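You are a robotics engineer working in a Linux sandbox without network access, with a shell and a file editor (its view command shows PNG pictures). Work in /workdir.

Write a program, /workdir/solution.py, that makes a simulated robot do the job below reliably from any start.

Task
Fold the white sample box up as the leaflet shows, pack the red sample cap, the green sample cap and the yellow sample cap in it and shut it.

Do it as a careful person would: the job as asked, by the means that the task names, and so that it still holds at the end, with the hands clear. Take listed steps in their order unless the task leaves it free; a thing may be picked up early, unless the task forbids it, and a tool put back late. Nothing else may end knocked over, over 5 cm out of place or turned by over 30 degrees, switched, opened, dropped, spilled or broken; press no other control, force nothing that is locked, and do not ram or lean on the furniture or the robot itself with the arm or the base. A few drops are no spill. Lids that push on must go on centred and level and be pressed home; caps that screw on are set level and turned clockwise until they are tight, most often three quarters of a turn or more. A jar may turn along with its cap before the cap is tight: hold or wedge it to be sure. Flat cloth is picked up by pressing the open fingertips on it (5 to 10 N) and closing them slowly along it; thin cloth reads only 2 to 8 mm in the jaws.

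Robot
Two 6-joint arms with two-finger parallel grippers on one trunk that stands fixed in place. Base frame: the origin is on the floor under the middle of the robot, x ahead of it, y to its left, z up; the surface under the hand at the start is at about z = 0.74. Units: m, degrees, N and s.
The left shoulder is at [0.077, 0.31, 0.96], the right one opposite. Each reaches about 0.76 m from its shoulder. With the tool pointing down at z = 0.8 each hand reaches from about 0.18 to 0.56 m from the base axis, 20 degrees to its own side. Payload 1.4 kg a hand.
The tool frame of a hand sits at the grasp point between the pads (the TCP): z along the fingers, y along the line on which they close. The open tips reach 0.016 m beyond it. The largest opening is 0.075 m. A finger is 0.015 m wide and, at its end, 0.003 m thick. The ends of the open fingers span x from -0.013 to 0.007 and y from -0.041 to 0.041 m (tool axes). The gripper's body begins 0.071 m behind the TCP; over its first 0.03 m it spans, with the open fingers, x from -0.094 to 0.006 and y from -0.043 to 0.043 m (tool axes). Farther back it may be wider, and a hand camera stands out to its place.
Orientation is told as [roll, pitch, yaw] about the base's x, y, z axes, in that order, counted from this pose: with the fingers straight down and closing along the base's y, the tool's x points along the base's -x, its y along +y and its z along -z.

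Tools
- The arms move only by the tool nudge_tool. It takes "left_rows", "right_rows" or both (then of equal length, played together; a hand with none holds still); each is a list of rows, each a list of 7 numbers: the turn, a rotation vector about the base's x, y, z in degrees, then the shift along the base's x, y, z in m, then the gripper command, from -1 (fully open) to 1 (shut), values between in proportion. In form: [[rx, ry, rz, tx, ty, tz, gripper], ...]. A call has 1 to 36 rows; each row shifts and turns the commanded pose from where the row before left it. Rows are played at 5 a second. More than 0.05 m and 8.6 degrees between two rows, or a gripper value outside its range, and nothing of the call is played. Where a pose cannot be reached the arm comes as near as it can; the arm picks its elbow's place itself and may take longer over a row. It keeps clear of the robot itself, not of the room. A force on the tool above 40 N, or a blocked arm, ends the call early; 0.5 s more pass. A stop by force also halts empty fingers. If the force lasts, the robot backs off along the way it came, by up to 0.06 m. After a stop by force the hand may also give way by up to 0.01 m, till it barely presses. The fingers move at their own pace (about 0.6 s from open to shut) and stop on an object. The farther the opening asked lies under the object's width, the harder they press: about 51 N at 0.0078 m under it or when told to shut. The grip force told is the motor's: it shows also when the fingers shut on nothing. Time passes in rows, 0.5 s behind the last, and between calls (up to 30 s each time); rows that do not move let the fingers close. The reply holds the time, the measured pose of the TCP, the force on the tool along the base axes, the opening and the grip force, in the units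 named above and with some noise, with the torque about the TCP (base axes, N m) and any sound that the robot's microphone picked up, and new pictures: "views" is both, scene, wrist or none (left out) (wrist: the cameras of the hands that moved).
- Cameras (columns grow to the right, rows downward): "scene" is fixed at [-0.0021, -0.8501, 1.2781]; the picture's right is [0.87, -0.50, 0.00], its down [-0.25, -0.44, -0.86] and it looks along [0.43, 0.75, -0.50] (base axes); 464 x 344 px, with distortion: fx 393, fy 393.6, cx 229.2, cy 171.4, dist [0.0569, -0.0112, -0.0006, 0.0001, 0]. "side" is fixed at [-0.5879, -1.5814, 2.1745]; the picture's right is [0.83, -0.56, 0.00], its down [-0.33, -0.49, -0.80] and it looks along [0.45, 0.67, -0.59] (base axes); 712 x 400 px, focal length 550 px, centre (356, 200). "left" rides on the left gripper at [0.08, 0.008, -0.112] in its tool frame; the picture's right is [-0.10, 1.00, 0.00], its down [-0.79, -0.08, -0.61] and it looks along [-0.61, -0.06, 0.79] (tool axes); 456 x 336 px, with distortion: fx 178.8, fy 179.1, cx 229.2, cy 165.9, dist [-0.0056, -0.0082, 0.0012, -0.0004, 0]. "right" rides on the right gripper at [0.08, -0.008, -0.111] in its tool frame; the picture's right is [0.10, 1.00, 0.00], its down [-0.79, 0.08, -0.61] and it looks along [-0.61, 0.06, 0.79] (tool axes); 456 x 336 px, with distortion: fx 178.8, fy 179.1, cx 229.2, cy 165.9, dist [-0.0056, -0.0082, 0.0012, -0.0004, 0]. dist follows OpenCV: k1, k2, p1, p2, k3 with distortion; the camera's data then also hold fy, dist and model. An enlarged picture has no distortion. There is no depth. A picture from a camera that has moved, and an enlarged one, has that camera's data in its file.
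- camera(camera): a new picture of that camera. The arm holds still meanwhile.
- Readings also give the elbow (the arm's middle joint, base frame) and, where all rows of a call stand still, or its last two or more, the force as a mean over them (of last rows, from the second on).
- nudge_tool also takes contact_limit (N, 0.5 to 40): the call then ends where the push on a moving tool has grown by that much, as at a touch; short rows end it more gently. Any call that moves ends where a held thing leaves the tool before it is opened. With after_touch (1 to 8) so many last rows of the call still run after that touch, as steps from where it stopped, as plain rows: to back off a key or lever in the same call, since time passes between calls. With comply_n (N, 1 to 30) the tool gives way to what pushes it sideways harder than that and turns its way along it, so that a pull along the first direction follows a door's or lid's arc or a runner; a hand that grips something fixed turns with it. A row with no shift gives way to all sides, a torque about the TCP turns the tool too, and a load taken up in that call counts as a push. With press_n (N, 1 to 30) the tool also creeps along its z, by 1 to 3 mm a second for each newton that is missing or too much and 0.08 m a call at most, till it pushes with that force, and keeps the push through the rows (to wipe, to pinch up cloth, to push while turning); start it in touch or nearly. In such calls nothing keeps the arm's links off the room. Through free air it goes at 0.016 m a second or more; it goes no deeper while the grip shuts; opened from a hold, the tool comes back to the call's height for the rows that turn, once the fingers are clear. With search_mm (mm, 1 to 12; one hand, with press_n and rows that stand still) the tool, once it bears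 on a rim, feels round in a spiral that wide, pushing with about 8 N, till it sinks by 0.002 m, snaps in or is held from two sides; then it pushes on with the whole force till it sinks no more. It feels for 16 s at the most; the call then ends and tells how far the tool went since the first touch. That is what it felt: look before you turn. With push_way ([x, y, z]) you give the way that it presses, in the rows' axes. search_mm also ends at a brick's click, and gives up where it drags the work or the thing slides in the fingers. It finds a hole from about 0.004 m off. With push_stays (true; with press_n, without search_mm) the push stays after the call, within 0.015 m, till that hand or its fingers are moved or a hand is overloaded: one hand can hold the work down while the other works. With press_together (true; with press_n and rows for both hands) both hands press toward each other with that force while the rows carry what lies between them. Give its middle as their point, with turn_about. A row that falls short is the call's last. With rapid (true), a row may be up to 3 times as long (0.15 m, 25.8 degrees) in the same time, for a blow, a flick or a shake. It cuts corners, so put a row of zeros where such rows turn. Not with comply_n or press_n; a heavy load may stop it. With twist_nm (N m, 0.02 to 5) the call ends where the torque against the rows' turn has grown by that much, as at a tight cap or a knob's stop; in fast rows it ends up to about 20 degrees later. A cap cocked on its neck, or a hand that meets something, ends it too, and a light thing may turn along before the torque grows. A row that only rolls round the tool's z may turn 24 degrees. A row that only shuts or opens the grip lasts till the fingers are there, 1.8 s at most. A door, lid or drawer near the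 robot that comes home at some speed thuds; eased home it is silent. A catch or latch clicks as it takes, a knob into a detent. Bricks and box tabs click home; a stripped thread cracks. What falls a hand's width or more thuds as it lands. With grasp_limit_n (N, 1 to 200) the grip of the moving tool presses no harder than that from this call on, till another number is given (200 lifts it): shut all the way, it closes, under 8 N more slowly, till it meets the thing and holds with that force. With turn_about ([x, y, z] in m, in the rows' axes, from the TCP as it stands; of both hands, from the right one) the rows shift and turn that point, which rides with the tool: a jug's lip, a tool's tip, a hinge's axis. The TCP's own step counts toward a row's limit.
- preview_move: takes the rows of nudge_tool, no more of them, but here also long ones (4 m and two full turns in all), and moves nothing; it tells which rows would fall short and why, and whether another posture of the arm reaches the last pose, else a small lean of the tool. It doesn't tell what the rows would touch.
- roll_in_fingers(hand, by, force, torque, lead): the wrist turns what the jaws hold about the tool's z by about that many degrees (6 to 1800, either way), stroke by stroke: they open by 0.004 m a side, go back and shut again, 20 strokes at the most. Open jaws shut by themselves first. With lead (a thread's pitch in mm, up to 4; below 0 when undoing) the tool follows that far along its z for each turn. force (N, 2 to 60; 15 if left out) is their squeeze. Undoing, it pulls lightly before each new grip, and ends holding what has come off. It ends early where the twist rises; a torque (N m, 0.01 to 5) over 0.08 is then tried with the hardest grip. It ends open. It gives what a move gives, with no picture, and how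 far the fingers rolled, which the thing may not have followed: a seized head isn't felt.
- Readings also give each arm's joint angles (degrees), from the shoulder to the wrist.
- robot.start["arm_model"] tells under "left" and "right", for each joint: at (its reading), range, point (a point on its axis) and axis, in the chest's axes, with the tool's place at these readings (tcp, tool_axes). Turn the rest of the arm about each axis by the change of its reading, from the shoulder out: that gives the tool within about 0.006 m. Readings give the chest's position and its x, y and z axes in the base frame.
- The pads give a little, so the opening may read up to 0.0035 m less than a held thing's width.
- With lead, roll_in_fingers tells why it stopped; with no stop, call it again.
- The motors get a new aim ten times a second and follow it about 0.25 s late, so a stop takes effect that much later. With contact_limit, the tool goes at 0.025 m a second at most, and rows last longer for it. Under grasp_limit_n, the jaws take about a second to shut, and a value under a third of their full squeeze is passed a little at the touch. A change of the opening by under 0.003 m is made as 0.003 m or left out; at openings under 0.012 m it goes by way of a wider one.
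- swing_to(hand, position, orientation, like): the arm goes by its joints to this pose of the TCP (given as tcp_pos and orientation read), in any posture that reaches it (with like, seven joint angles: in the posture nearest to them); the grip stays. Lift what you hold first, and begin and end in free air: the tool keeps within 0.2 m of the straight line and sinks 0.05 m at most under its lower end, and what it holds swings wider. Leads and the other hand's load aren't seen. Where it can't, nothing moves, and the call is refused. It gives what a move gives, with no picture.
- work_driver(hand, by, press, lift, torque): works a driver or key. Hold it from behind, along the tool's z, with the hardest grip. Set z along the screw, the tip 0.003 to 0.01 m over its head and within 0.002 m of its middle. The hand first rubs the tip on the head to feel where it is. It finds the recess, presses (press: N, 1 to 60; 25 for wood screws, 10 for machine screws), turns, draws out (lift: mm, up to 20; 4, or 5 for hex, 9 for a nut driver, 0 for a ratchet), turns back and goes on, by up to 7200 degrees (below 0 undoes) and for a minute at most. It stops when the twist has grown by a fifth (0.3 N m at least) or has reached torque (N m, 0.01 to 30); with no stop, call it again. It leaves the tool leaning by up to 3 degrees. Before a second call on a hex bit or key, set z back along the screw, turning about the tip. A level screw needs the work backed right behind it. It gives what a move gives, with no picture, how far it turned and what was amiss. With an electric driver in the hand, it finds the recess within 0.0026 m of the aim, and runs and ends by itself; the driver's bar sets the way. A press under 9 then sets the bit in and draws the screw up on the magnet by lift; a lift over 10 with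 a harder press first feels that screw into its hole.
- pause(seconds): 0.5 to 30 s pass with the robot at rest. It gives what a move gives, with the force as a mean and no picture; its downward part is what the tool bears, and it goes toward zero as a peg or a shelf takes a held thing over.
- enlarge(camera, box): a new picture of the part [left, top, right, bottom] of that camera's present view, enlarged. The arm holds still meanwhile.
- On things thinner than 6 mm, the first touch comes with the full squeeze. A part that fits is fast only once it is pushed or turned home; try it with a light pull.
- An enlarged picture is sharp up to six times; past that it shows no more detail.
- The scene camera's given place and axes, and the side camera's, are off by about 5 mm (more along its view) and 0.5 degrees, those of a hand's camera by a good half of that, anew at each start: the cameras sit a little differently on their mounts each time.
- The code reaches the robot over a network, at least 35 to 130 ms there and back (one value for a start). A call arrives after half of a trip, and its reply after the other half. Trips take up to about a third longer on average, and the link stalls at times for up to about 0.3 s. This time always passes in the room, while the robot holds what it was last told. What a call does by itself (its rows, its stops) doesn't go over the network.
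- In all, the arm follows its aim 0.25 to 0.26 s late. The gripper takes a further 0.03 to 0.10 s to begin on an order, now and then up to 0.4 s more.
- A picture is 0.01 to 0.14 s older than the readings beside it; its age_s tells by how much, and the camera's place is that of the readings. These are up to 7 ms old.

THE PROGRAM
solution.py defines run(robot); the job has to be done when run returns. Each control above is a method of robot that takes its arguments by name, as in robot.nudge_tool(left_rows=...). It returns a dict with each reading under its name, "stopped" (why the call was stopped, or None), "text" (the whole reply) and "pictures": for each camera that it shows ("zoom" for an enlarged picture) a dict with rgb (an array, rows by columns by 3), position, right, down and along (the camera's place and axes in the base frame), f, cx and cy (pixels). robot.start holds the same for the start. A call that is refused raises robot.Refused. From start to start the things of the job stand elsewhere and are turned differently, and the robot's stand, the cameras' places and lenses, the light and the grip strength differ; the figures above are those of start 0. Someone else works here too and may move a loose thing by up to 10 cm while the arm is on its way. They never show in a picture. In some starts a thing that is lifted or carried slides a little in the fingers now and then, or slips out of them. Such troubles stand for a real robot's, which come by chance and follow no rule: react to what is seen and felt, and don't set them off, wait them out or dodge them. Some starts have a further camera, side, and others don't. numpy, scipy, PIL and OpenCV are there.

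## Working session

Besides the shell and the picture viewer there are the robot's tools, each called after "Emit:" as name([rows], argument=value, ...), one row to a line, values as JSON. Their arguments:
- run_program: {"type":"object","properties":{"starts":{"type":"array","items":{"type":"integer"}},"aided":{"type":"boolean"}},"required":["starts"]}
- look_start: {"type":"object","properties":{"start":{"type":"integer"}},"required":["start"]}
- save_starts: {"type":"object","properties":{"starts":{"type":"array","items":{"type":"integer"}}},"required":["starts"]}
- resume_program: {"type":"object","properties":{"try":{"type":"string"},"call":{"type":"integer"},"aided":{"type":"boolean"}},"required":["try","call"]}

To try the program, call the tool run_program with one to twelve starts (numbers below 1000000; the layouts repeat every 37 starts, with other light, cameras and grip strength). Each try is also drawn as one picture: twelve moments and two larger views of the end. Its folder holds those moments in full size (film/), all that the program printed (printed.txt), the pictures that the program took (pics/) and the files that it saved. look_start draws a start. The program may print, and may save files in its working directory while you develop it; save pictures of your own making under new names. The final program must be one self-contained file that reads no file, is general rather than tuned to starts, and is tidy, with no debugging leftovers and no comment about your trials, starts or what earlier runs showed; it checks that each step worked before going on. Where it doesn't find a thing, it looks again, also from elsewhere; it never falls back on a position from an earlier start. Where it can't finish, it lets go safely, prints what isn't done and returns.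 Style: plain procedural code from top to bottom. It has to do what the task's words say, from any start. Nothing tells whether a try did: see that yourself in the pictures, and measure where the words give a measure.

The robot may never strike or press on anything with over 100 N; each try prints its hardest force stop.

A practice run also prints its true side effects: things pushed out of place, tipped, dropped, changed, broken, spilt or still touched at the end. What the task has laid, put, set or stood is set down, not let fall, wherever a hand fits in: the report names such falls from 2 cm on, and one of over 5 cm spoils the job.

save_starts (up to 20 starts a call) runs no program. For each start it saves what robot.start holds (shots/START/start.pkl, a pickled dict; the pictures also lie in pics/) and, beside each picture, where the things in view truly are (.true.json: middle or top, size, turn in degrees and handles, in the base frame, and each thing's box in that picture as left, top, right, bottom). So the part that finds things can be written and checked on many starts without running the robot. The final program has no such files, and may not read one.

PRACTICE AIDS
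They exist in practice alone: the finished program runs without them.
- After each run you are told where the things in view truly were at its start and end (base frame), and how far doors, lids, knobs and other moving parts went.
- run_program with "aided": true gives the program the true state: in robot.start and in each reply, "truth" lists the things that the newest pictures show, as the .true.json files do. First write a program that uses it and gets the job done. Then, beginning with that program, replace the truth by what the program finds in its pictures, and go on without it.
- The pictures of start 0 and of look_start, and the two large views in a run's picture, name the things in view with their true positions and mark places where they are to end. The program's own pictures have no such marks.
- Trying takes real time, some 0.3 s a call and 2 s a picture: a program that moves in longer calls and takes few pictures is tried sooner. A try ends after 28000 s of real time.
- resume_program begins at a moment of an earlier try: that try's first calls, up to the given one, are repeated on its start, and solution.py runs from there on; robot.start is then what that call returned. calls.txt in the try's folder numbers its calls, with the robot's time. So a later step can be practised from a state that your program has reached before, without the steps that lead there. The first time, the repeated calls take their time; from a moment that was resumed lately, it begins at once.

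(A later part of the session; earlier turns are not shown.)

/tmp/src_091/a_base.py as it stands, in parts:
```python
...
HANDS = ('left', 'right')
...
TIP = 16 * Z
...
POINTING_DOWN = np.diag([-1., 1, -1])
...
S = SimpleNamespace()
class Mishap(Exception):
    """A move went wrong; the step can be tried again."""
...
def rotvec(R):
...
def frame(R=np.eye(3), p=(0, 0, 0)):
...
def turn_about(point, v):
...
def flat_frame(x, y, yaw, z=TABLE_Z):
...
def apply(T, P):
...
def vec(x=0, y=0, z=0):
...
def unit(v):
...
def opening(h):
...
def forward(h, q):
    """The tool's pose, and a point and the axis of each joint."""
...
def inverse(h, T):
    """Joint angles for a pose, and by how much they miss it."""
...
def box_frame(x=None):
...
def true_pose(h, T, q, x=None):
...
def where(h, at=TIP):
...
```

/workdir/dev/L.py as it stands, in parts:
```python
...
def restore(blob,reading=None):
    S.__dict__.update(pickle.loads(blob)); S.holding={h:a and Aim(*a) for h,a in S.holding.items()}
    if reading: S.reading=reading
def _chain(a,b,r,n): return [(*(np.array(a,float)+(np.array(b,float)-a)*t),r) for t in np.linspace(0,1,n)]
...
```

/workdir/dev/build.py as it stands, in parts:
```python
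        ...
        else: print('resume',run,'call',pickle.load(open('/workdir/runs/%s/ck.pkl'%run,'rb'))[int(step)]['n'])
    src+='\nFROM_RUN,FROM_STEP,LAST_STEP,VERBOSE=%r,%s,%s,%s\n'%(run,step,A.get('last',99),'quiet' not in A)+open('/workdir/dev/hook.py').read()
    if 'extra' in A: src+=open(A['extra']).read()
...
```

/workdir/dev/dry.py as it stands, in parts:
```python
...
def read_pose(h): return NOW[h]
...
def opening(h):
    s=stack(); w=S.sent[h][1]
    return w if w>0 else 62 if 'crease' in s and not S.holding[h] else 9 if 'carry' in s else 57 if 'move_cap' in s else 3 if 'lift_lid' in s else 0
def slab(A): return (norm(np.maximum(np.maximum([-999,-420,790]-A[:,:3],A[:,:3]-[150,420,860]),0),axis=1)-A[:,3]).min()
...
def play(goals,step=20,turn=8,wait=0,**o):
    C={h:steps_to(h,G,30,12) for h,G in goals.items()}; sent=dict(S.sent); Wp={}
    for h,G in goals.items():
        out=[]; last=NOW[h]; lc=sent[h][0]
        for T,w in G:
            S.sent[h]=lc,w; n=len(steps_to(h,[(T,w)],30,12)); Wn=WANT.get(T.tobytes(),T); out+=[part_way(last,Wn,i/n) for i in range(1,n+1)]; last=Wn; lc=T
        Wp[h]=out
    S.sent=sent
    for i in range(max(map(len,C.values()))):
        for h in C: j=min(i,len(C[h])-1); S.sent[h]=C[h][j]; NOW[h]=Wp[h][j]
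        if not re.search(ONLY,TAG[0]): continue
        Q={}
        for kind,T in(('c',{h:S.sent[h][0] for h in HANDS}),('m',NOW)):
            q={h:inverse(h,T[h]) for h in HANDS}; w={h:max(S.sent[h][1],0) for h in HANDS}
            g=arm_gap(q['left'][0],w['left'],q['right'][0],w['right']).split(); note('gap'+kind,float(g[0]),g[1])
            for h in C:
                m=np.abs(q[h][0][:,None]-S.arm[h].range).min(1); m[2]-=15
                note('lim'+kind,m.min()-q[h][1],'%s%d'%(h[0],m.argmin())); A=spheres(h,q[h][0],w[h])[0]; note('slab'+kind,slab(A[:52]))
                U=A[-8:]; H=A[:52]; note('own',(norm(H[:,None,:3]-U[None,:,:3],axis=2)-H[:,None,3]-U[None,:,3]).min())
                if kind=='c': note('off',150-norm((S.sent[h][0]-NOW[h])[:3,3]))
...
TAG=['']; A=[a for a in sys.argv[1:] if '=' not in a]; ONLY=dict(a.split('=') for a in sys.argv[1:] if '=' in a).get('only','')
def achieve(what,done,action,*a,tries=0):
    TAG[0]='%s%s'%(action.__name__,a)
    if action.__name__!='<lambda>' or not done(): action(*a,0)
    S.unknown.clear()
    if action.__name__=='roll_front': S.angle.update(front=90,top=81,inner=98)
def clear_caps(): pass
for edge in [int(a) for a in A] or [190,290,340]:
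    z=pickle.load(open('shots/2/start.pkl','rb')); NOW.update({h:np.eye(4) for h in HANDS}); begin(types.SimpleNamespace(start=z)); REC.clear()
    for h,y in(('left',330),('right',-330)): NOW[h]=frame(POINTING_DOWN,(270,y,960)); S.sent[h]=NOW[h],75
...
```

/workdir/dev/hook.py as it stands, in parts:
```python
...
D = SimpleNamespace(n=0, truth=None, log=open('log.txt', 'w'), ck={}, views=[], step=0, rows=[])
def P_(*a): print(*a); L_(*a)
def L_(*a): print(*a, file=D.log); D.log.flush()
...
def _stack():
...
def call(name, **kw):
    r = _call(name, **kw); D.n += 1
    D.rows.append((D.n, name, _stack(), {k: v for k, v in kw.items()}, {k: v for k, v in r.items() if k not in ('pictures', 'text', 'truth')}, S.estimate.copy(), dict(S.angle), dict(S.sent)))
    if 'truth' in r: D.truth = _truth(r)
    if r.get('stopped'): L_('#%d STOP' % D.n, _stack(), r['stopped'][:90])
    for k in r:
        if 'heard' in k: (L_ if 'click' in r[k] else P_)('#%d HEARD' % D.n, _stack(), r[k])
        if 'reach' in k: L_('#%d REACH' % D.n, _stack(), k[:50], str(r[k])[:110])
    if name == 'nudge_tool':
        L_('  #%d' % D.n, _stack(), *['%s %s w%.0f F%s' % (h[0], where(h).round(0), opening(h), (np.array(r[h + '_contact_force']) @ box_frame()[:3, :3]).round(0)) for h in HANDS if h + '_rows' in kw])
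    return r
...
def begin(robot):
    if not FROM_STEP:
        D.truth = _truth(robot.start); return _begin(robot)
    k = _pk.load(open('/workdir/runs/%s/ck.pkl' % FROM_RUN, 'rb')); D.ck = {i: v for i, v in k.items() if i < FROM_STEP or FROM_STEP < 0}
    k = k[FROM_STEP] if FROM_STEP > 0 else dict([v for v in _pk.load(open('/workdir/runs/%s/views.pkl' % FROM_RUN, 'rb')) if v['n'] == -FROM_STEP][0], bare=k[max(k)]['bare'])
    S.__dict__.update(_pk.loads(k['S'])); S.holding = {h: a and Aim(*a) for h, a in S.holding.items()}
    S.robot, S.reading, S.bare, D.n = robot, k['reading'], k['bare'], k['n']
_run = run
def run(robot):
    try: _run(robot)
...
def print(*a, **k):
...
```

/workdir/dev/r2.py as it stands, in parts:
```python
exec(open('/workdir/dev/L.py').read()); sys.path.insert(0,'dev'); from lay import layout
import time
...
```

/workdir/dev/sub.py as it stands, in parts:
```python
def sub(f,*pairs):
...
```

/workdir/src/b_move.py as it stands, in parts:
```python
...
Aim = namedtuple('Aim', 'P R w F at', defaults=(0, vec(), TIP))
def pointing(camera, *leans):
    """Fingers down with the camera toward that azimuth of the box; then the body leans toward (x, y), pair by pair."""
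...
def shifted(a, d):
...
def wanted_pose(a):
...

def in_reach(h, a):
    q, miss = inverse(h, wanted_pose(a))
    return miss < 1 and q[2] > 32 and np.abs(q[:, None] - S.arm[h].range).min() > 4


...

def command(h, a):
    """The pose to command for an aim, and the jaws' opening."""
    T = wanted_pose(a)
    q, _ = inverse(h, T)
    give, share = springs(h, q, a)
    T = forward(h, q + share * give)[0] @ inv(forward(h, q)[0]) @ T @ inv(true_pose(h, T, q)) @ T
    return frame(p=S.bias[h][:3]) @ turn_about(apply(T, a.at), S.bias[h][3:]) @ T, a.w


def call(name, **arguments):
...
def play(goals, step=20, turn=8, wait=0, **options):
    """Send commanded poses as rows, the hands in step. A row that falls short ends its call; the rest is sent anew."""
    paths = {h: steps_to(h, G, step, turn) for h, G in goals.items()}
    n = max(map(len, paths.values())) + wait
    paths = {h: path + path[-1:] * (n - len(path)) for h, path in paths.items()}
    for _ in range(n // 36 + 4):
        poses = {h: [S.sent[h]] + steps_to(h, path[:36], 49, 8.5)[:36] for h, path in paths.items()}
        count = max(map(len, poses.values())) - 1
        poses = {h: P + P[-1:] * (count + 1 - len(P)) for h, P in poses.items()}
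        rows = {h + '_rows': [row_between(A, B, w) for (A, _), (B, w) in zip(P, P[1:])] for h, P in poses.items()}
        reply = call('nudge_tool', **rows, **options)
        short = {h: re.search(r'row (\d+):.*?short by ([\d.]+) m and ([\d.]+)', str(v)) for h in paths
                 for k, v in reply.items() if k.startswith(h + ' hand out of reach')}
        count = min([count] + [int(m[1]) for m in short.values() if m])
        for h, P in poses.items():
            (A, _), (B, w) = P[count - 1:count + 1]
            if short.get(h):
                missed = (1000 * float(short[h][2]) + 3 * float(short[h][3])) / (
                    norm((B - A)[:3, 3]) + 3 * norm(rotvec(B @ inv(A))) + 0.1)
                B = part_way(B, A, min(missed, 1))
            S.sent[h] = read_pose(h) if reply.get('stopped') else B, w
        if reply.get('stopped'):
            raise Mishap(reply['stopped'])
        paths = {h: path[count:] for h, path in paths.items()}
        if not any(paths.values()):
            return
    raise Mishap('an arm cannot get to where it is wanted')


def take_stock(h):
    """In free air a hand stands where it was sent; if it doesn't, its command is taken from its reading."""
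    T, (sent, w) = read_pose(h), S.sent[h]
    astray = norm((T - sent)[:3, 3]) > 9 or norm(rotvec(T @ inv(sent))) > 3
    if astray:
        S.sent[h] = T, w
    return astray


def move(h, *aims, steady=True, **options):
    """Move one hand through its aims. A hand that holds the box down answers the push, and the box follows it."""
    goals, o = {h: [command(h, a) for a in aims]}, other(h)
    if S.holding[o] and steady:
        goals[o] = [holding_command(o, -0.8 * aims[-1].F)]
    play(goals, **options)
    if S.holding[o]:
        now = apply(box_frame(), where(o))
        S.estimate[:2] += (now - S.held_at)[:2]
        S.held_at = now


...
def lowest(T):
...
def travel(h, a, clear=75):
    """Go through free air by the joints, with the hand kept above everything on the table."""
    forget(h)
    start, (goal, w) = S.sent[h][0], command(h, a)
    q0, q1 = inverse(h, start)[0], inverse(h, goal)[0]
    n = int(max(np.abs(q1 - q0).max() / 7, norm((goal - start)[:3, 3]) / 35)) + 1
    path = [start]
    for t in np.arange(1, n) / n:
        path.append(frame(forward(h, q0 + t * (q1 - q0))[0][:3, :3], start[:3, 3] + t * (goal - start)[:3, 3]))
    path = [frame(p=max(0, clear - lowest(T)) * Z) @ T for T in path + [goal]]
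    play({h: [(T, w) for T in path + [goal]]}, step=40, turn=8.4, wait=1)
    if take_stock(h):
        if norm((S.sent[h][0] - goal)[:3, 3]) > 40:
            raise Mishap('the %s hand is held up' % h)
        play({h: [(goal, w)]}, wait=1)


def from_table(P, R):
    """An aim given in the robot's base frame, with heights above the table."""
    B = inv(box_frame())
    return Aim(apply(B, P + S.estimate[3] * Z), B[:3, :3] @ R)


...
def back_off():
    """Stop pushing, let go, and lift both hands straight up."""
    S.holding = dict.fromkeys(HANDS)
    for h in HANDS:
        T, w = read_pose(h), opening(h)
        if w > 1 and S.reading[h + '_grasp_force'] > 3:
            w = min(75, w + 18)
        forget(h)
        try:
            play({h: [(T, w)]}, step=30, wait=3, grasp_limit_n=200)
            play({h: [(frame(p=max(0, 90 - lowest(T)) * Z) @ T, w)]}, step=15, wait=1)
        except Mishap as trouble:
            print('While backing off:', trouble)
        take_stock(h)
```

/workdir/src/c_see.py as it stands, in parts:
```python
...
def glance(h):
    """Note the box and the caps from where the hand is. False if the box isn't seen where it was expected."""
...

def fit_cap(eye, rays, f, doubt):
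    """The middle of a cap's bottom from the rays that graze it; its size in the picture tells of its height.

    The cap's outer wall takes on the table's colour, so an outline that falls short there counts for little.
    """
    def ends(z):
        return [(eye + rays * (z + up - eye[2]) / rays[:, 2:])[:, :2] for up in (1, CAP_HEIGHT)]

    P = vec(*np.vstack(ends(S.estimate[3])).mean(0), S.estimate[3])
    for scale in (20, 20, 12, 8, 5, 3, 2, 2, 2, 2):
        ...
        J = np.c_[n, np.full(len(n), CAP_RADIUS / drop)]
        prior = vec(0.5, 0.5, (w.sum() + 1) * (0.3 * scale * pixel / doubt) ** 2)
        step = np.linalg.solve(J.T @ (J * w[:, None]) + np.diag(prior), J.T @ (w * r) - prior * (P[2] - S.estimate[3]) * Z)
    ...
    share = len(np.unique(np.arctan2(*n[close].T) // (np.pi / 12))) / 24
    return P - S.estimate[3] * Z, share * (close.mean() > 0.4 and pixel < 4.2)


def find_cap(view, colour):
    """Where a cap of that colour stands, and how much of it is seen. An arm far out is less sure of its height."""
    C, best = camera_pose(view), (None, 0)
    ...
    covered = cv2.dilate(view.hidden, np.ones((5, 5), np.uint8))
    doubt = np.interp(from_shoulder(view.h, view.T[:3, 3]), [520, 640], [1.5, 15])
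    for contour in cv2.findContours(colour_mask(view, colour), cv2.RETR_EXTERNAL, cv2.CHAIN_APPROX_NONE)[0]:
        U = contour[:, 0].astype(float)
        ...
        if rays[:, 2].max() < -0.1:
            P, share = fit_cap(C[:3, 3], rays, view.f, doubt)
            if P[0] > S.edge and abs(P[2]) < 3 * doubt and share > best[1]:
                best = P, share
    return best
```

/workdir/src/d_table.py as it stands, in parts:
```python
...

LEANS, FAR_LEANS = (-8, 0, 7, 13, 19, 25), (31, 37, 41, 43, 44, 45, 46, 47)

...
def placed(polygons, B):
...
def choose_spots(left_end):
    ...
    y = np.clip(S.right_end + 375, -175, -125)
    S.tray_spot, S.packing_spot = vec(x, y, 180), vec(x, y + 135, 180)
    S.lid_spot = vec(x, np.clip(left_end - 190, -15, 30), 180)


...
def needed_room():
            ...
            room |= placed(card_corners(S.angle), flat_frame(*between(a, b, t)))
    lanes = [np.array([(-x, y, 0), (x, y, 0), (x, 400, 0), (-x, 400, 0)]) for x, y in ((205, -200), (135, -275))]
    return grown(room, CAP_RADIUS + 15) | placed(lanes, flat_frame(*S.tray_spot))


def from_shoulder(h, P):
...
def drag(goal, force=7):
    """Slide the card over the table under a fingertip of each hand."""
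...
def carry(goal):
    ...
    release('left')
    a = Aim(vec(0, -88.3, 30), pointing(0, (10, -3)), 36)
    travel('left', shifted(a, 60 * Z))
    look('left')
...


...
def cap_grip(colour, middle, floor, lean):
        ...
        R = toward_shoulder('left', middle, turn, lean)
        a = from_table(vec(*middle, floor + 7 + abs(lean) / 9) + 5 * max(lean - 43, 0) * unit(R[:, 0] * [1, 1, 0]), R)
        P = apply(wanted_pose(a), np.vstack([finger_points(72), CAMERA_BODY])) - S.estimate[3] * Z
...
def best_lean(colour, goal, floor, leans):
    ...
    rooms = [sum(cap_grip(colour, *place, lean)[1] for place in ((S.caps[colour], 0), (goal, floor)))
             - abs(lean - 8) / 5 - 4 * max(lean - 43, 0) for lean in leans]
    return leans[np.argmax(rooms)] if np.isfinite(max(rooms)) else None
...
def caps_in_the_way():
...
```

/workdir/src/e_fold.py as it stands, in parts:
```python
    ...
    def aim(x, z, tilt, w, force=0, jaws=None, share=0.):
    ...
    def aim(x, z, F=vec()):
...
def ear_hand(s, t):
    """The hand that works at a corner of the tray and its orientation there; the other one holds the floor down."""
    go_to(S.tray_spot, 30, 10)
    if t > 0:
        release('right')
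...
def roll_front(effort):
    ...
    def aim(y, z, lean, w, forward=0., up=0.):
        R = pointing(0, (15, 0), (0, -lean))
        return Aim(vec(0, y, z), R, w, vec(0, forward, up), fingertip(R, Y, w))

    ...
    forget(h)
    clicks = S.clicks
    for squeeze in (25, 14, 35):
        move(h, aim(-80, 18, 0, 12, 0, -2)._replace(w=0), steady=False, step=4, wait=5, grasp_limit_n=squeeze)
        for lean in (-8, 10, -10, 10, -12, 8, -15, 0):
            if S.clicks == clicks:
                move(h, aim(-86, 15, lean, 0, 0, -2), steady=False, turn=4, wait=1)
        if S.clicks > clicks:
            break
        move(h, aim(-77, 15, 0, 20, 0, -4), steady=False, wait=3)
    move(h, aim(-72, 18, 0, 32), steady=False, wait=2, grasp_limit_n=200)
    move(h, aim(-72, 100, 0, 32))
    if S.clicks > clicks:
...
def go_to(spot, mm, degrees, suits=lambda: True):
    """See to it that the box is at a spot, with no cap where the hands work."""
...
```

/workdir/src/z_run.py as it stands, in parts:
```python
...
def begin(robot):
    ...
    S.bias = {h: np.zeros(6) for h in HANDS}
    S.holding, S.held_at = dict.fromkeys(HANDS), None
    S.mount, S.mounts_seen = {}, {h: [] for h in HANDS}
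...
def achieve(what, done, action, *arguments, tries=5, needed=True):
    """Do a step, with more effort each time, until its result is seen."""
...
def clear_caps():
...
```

```bash
cd /workdir; python3 - <<'E'
exec(open('dev/sub.py').read())
sub('c_see.py','def fit_cap(eye, rays, f, doubt):','def fit_cap(eye, rays, f):',
'''The middle of a cap's bottom from the rays that graze it; its size in the picture tells of its height.''','''A cap's middle from the rays that graze it, and how much of it is seen. Its size helps to tell how far it is.''',
'(0.3 * scale * pixel / doubt) ** 2','(0.075 * scale * pixel) ** 2',
'''    return P - S.estimate[3] * Z, share * (close.mean() > 0.4 and pixel < 4.2)''','''    return P[:2], share * (close.mean() > 0.4 and pixel < 4.2 and abs(P[2] - S.estimate[3]) < 15)''',
'''"""Where a cap of that colour stands, and how much of it is seen. An arm far out is less sure of its height."""''','''"""The best of the patches of that colour that are shaped like a cap."""''',
'''    doubt = np.interp(from_shoulder(view.h, view.T[:3, 3]), [520, 640], [1.5, 15])
''','','''            P, share = fit_cap(C[:3, 3], rays, view.f, doubt)
            if P[0] > S.edge and abs(P[2]) < 3 * doubt and share > best[1]:
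                best = P, share''','''            middle, share = fit_cap(C[:3, 3], rays, view.f)
            if middle[0] > S.edge and share > best[1]:
                best = middle, share''')
sub('b_move.py','''def in_reach(h, a):
    q, miss = inverse(h, wanted_pose(a))
    return miss < 1 and q[2] > 32 and''','''def in_reach(h, a):
    T = wanted_pose(a)
    q, miss = inverse(h, T @ inv(true_pose(h, T, inverse(h, T)[0])) @ T)
    return miss < 1 and q[2] > 33 and''',
'''def command(h, a):''','''def unstretched(h, T, at):
    """A stretched arm follows badly, so the hand leans about its point `at` toward the shoulder as far as that asks."""
    P = apply(T, at)
    axis = np.cross(Z, unit((S.arm[h].points[0] - P) * [1, 1, 0]))
    for lean in range(21):
        leant = turn_about(P, lean * axis) @ T
        if inverse(h, leant)[0][2] > 24:
            break
    return leant


def command(h, a):''',
'''    return frame(p=S.bias[h][:3]) @ turn_about(apply(T, a.at), S.bias[h][3:]) @ T, a.w''',
'''    return unstretched(h, frame(p=S.bias[h][:3]) @ turn_about(apply(T, a.at), S.bias[h][3:]) @ T, a.at), a.w''',
'''            S.sent[h] = read_pose(h) if reply.get('stopped') else B, w
''','''            S.sent[h] = read_pose(h) if reply.get('stopped') else B, w
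            S.lost[h] |= bool(reply.get('stopped') or short.get(h))
''')
s=open('src/b_move.py').read()
i=s.index('def take_stock('); j=s.index('def move(')
s=s[:i]+'''def take_stock(h):
    """In free air a hand stands where it was sent. Where the sum of its rows is in doubt, it is sent there by its joints."""
    T, (sent, w) = read_pose(h), S.sent[h]
    if S.lost[h] or norm((T - sent)[:3, 3]) > 9 or norm(rotvec(T @ inv(sent))) > 3:
        angles = Rotation.from_matrix(sent[:3, :3] @ POINTING_DOWN).as_euler('xyz', degrees=True)
        S.sent[h] = T, w
        if norm((T - sent)[:3, 3]) > 45:
            raise Mishap('the %s hand is held up' % h)
        reply = call('swing_to', hand=h, position=(sent[:3, 3] / 1000).tolist(), orientation=angles.tolist(),
                     like=list(S.reading[h + '_joint angles']))
        if reply.get('stopped'):
            raise Mishap(reply['stopped'])
        S.sent[h], S.lost[h] = (sent, w), False


'''+s[j:]
i=s.index('    n = int(max(np.abs(q1 - q0).max() / 7'); j=s.index('def from_table(')
s=s[:i]+'''    wrists = forward(h, q0)[1][3], forward(h, q1)[1][3]
    n = int(max(np.abs(q1 - q0).max() / 7, norm((goal - start)[:3, 3]) / 35)) + 1
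    path = [start]
    for t in np.arange(1, n) / n:
        T, points, _ = forward(h, q0 + t * (q1 - q0))
        path.append(frame(p=(1 - t) * wrists[0] + t * wrists[1] - points[3]) @ T)
    path = [unstretched(h, frame(p=max(0, clear - lowest(T)) * Z) @ T, TIP) for T in path + [goal]]
    play({h: [(T, w) for T in path + [goal]]}, step=40, turn=8.4, wait=1)
    take_stock(h)


'''+s[j:]
s=s.replace('''            play({h: [(frame(p=max(0, 90 - lowest(T)) * Z) @ T, w)]}, step=15, wait=1)
        except Mishap as trouble:
            print('While backing off:', trouble)
        take_stock(h)
''','''            play({h: [(unstretched(h, frame(p=max(0, 90 - lowest(T)) * Z) @ T, TIP), w)]}, step=15, wait=1)
        except Mishap as trouble:
            print('While backing off:', trouble)
''')
open('src/b_move.py','w').write(s)
sub('z_run.py','''    S.holding, S.held_at = dict.fromkeys(HANDS), None''','''    S.holding, S.held_at, S.lost = dict.fromkeys(HANDS), None, dict.fromkeys(HANDS, False)''')
sub('d_table.py','''    S.tray_spot, S.packing_spot = vec(x, y, 180), vec(x, y + 135, 180)''','''    S.tray_spot, S.front_spot, S.packing_spot = vec(x, y, 180), vec(x, -115, 180), vec(x, -15, 180)''',
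'''placed(lanes, flat_frame(*S.tray_spot))''','''placed(lanes, flat_frame(*S.front_spot))''',
'''(135, -275))]''','''(130, -262))]''',
'''    a = Aim(vec(0, -88.3, 30), pointing(0, (10, -3)), 36)
''','''    for lean in range(10, 31, 4):
        a = Aim(vec(0, -88.3, 30), pointing(0, (lean, -3)), 36)
        if in_reach('left', shifted(a, 60 * Z)) and in_reach('left', a):
            break
''',
'(31, 37, 41, 43, 44, 45, 46, 47)','(31, 37, 41, 44, 46, 48, 50, 52)',
'floor + 7 + abs(lean) / 9) + 5 * max(lean - 43, 0) * unit','floor + 7 + (lean / 16) ** 2) + 2 * max(lean - 44, 0) * unit',
' - 4 * max(lean - 43, 0) for',' - 3 * max(lean - 44, 0) for')
sub('e_fold.py','''    go_to(S.tray_spot, 30, 10)
    if t > 0:''','''    go_to(S.tray_spot if t > 0 else S.front_spot, 28, 10)
    if t > 0:''',"R = pointing(0, (15, 0), (0, -lean))\n        return Aim(vec(0, y, z), R, w, vec(0, forward, up)","R = pointing(0, (18, 0), (0, -lean))\n        return Aim(vec(0, y, z), R, w, vec(0, forward, up)")
h=open('dev/hook.py').read()
h=h.replace("    S.robot, S.reading, S.bare, D.n = robot, k['reading'], k['bare'], k['n']\n","    S.robot, S.reading, S.bare, D.n = robot, k['reading'], k['bare'], k['n']\n    S.__dict__.setdefault('lost', dict.fromkeys(HANDS, True)); S.__dict__.setdefault('front_spot', vec(S.tray_spot[0], -115, 180))\n")
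h=h.replace("    if name == 'nudge_tool':","    if name == 'swing_to': L_('  #%d SWING' % D.n, _stack(), kw['hand'][0], ((np.array(r[kw['hand'] + '_tcp_pos']) - kw['position']) * 1000).round(0))\n    if name == 'nudge_tool':")
open('dev/hook.py','w').write(h)
h=open('dev/L.py').read()
h=h.replace("    if reading: S.reading=reading","    S.__dict__.setdefault('lost', dict.fromkeys(HANDS, False))\n    if reading: S.reading=reading"); open('dev/L.py','w').write(h)
h=open('dev/dry.py').read()
h=h.replace("def achieve(what,done,action,*a,tries=0):","def glance(h): return True\ndef achieve(what,done,action,*a,tries=0,needed=True):").replace("'move_cap' in s","'move_cap' in s or 'take_cap' in s").replace("m[2]-=15","m[2]-=21")
h=h.replace("def clear_caps(): pass","def clear_caps(): pass\ndef caps_in_the_way(): return []\ndef drag(goal): S.estimate[:3]=goal")
open('dev/dry.py','w').write(h)
E
time python3 dev/dry.py 190 340; python3 dev/r2.py 4 16 8 24 3 13
```

```text
edge 190 [ 402. -175.  180.] [402.  30. 180.]
   fold_side(1,) push_over off=18 
   roll_front() roll_front gapc=15 wrist/wrist
   pack('red',) move_cap/take_cap limc=4 l2 limm=4 l2
edge 340 [ 410. -175.  180.] [410.  30. 180.]
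   fold_side(1,) push_over off=17 
   fold_side(-1,) crease/pinch limc=2 r2 limm=2 r2
   fold_side(-1,) push_over/travel limc=2 r2 limm=2 r2
   roll_front() roll_front gapc=15 wrist/wrist
   pack('red',) move_cap/take_cap limc=4 l2 limm=4 l2
4 | r 356 lean 25 room 22 19 | [687 aside [530. 210.] lean 48 21 22] | g 478 lean 19 room 22 8 | y 534 lean 19 room 22 4 | 1.6s
16 | r 390 lean 25 room 22 19 | g 564 lean 25 room 22 7 | [701 aside [530. 205.] lean 50 22 22] | y 480 lean 7 room 22 10 | 8.9s
8 | r 539 lean 19 room 20 16 | [673 aside [520. 165.] lean 46 22 21] | g 479 lean 19 room 22 8 | y 330 lean 7 room 22 10 | 0.2s
24 | r 358 lean 25 room 18 19 | g 481 lean 19 room 22 8 | [649 aside [520. 165.] lean 41 22 22] | y 479 lean 7 room 22 10 | 6.4s
3 | r 224 lean 25 room -3 19 | g 381 lean 25 room 18 8 | y 399 lean 13 room 3 8 | 0.3s
13 | r 206 lean 25 room 17 19 | g 439 lean 7 room 22 5 | y 363 lean 7 room 17 10 | 0.3s
real	0m29.523s
user	0m28.540s
sys	0m0.121s
```

```bash
cd /workdir; python3 - <<'E'
exec(open('dev/sub.py').read())
sub('b_move.py','[0][2] > 24:','[0][2] > 18:','A stretched arm follows badly, so the hand leans','The elbow must not get to its stop, so the hand leans')
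sub('e_fold.py',"R = pointing(0, (18, 0), (0, -lean))","R = pointing(0, (15, 0), (0, -lean))")
s=open('src/e_fold.py').read()
i=s.index("    clicks = S.clicks\n"); j=s.index("    move(h, aim(-72, 18, 0, 32), steady=False")
s=s[:i]+'''    clicks = S.clicks
    for squeeze in (7, 12, 25):
        move(h, aim(-76, 30, 0, 30), steady=False, step=8, wait=1)
        move(h, aim(-83, 30, 0, 12)._replace(w=0), steady=False, step=4, wait=6, grasp_limit_n=squeeze)
        for lean, force in ((0, 8), (0, 14), (-8, 10), (10, 10), (-10, 6), (10, 2), (0, 2)):
            if S.clicks == clicks:
                move(h, aim(-84, max(where(h)[2] - 4, 14), lean, 0, 0, -force), steady=False, turn=4, step=10, wait=1)
        if S.clicks > clicks:
            break
        move(h, aim(-77, where(h)[2], 0, 24), steady=False, wait=3)
'''+s[j:]
open('src/e_fold.py','w').write(s)
E
cat > dev/x6.py <<'E'
_play0 = play
def play(*a, **k):
    _play0(*a, **k)
    st=_stack()
    if st.endswith('roll_front') and where('left')[2] < 42 and where('left')[1] > -100:
        call('camera', camera='scene'); T=D.truth
        P_('#%d' % D.n, where('left').round(0), 'w%.1f' % opening('left'), 'F', (np.array(S.reading['left_contact_force']) @ box_frame()[:3, :3]).round(0), *['%.0f' % T[k]['now'] if k in T else '-' for k in ('fw','wt','iw','ls')], 'click' * (S.clicks > D.c0))
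_rf = roll_front
def roll_front(e):
    D.c0 = S.clicks; _rf(e); raise SystemExit
E
python3 dev/build.py from=093.4:13 extra=dev/x6.py quiet
```

```text
resume 093_start4 call 303
```

Emit:
resume_program(try="093_start4", call=303, aided=true)

```text
start 4: the program ran to its end; ended at 846 s after 292 calls; force stops 1, the hardest at 40 N; side effects: sample carton is still touched; picture: runs/094_start4/film.png
truly, at the start (base frame, m): white sample box middle [0.506, -0.145, 0.741], turned 178.0 degrees; red sample cap middle [0.403, 0.203, 0.753], turned 28.0 degrees; white sample box inside top [0.506, -0.147, 0.743], turned 178.0 degrees; green sample cap middle [0.742, 0.218, 0.753], turned -159.0 degrees; yellow sample cap middle [0.594, 0.281, 0.753], turned 117.0 degrees; white sample box right side middle [0.394, -0.142, 0.741], turned to 0.0 degrees (shut 90.0, open 0.0); white sample box right front ear middle [0.398, -0.025, 0.741], turned to -0.0 degrees (shut 90.0, open 0.0); purple paste jar middle [0.385, 0.395, 0.759], turned -90.0 degrees; white sample box right back ear middle [0.391, -0.259, 0.741], turned to 0.0 degrees (shut 90.0, open 0.0); white paste jar middle [0.385, 0.565, 0.759], turned -90.0 degrees; white sample box front wall middle [0.51, -0.028, 0.741], turned to -0.0 degrees (shut 90.0, open 0.0); white sample box wall top middle [0.51, 0.001, 0.741], turned to -0.0 degrees (shut 90.0, open 0.0); white sample box inner wall middle [0.511, 0.029, 0.741], turned to 0.0 degrees (shut 90.0, open 0.0); white sample box back wall middle [0.503, -0.263, 0.741], turned to -0.0 degrees (shut 90.0, open 0.0); white sample box right lid wing middle [0.398, -0.375, 0.741], turned to 0.0 degrees (shut 90.0, open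 0.0); white sample box left side middle [0.619, -0.148, 0.741], turned to 0.0 degrees (shut 90.0, open 0.0)
truly, at the end (base frame, m): white sample box middle [0.406, -0.121, 0.741], turned -180.0 degrees; red sample cap middle [0.403, 0.203, 0.753], turned 28.0 degrees; white sample box inside top [0.406, -0.123, 0.743], turned -180.0 degrees; green sample cap middle [0.742, 0.218, 0.753], turned -159.0 degrees; yellow sample cap middle [0.594, 0.281, 0.753], turned 117.0 degrees; white sample box inner wall middle [0.405, -0.022, 0.798], turned to 72.3 degrees (shut 90.0, open 0.0); white sample box right back ear middle [0.348, -0.209, 0.767], turned to 92.5 degrees (shut 90.0, open 0.0); white sample box wall top middle [0.405, 0.002, 0.785], turned to 34.3 degrees (shut 90.0, open 0.0); white sample box back wall middle [0.406, -0.239, 0.741], turned to 0.0 degrees (shut 90.0, open 0.0); white sample box left back ear middle [0.467, -0.213, 0.77], turned to 82.3 degrees (shut 90.0, open 0.0); white sample box right side middle [0.319, -0.122, 0.767], turned to 89.9 degrees (shut 90.0, open 0.0); white sample box front wall middle [0.405, -0.014, 0.762], turned to 52.3 degrees (shut 90.0, open 0.0); white sample box left side middle [0.495, -0.121, 0.767], turned to 84.0 degrees (shut 90.0, open 0.0); white sample box right front ear middle [0.348, -0.033, 0.767], turned to 89.6 degrees (shut 90.0, open 0.0); white sample box left front ear middle [0.465, -0.032, 0.77], turned to 88.0 degrees (shut 90.0, open 0.0); white sample box lid middle [0.407, -0.351, 0.741], turned to -0.0 degrees (shut 90.0, open 0.0)
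truly, parts that move: white sample box right side turns from 90 (shut) to 0 (open) degrees: 0 at the start, -0.1 to 160.6 on the way, 89.9 at the end; white sample box right front ear turns from 90 (shut) to 0 (open) degrees: -0 at the start, -76.7 to 172 on the way, 89.6 at the end; white sample box right back ear turns from 90 (shut) to 0 (open) degrees: 0 at the start, -76.7 to 172 on the way, 92.5 at the end; white sample box front wall turns from 90 (shut) to 0 (open) degrees: -0 at the start, -1.2 to 91.2 on the way, 52.3 at the end; white sample box wall top turns from 90 (shut) to 0 (open) degrees: -0 at the start, -0 to 65.5 on the way, 34.3 at the end; white sample box inner wall turns from 90 (shut) to 0 (open) degrees: 0 at the start, -0.5 to 122.5 on the way, 72.3 at the end; white sample box back wall turns from 90 (shut) to 0 (open) degrees: -0 at the start, -1.9 to 0.1 on the way, 0 at the end; white sample box right lid wing turns from 90 (shut) to 0 (open) degrees: 0 at the start, 0 to 0.1 on the way, 0 at the end
.  30.] w30.0 F [-0.  2.  1.] 88 45 96 86 
#470 [ -3. -85.  32.] w17.0 F [0. 0. 0.] 89 49 110 87 
#472 [  0. -87.  24.] w9.0 F [ 1. -1.  4.] 90 58 120 88 
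#474 [  2. -87.  12.] w9.2 F [ 1. -1. 10.] 90 60 119 88 
#476 [  1. -87.  11.] w11.8 F [-0. -1.  8.] 90 61 119 88 
#478 [  2. -87.   1.] w13.0 F [-1.  3.  4.] 90 59 117 88 
#480 [  3. -89.   3.] w14.0 F [-1. -2.  2.] 90 60 120 88 
#481 Trouble before the tabs are locked: stopped in row 6 (right hand): the force on the tool passed its limit at 40 N (the readings ar
#526 [  1. -72.  37.] w43.0 F [ 2. -3.  0.] 88 38 79 84 
#528 [ -4. -75.  29.] w40.0 F [ 1. -1.  2.] 88 41 90 84 
#530 [ -4. -76.  23.] w40.0 F [1. 1. 1.] 88 41 95 85 
#532 [ -4. -83.  26.] w28.3 F [-0.  2. -1.] 89 43 104 86 
#534 [ -2. -87.  30.] w17.0 F [-0. -0.  0.] 90 48 113 87 
#536 [  0. -89.  23.] w8.3 F [-2. -1.  6.] 91 58 121 88 
#538 [  2. -89.  18.] w9.0 F [-0. -1. 11.] 90 60 119 88 
#540 [  1. -90.  14.] w12.3 F [-1. -1. 10.] 90 60 119 88 
#542 [  3. -90.   1.] w12.5 F [-1.  3.  5.] 90 59 118 88 
#544 [  4. -92.   3.] w14.0 F [ 1. -4.  2.] 90 60 120 88 
#546 [  2. -90.   3.] w12.5 F [-1.  2. -1.] 90 58 118 88 
#548 [  4. -90.   4.] w10.3 F [-0. -0. -2.] 90 58 120 88 
#550 [ -2. -84.   3.] w24.5 F [-1.  1. -0.] 89 53 108 88 
#552 [ -0. -84.  28.] w31.0 F [1. 0. 0.] 87 46 98 88 
#554 [  1. -90.  28.] w10.5 F [ 1. -2.  0.] 90 53 122 88 
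#556 [  3. -90.  26.] w8.5 F [ 0. -0.  6.] 90 58 121 88 
#558 [  4. -89.  24.] w8.5 F [ 0. -1. 16.] 90 60 120 88 
#560 [  4. -90.  24.] w10.7 F [ 1. -3. 11.] 90 60 119 88 
#562 [  3. -90.  11.] w12.0 F [-1.  2.  6.] 90 59 118 88 
#564 [  4. -92.  10.] w13.8 F [-1. -2.  5.] 90 60 119 88 
#566 [  2. -90.   6.] w12.3 F [-1.  2.  1.] 90 59 118 88 
#568 [  4. -90.   7.] w9.0 F [-1.  0.  0.] 90 60 120 88 
#570 [ -1. -84.   6.] w24.0 F [0. 1. 0.] 89 53 109 88 
#572 [  0. -83.  26.] w30.2 F [-0.  1. -0.] 87 45 100 88 
#574 [  2. -90.  27.] w8.3 F [ 1.  0. -1.] 91 57 122 88 
#576 [  3. -89.  25.] w8.3 F [ 1. -2.  7.] 90 58 121 88 
#578 [  4. -89.  23.] w8.3 F [ 1. -1. 15.] 90 59 121 88 
#580 [  3. -90.  24.] w10.7 F [ 0. -4. 12.] 90 61 119 88 
#582 [  2. -90.  23.] w11.0 F [ 1.  1. 14.] 90 57 119 88 
#584 [  3. -91.  23.] w12.0 F [ 1. -5.  8.] 90 60 120 88 
#586 [  1. -90.  23.] w11.0 F [1. 1. 6.] 90 56 120 88 
#588 [  2. -89.  22.] w8.5 F [ 2. -3.  4.] 90 59 120 88 
#590 [ -2. -85.  23.] w23.8 F [-1.  1.  2.] 88 51 105 88 
#592 [ -3. -83.  23.] w31.8 F [-0.  2.  1.] 87 48 99 88 
13@303 x4
calls 595 clock 845.5
```

```bash
cd /workdir; ls; wc -l src/*; ls dev; ls runs 2>/dev/null | tail -5
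```

```text
dev
pics
runs
shots
solution.py
src
start0
  181 src/a_base.py
  270 src/b_move.py
  490 src/c_see.py
  348 src/d_table.py
  305 src/e_fold.py
  148 src/f_lid.py
   88 src/z_run.py
 1830 total
L.py
base.py
body.pkl
build.py
chk.py
cm.py
dry.py
e1.py
e10.py
e11.py
e12.py
e13.py
e14.py
e15.py
e2.py
e3.py
e4.py
e5.py
e6.py
e7.py
e8.py
e9.py
fit11.pkl
fit2.pkl
fit7.pkl
fitkp.py
geo.py
hook.py
kin.py
lay.py
lg.sh
lib.py
mont.py
offs.py
ops.py
ov.py
pn.py
pv.py
q.py
r1.py
r2.py
r3.py
r4.py
r5.py
rw.py
sm.sh
sub.py
t1.py
t2.py
t3.py
t4.py
t5.py
t6.py
t7.py
t8.py
top.npy
v0.py
v1.py
v2.py
v3.py
v4.py
v5.py
v6.py
v7.py
v8.py
vis.py
x1.py
x2.py
x3.py
x4.py
x5.py
x6.py
093_start3
093_start4
093_start7
093_start8
094_start4
```

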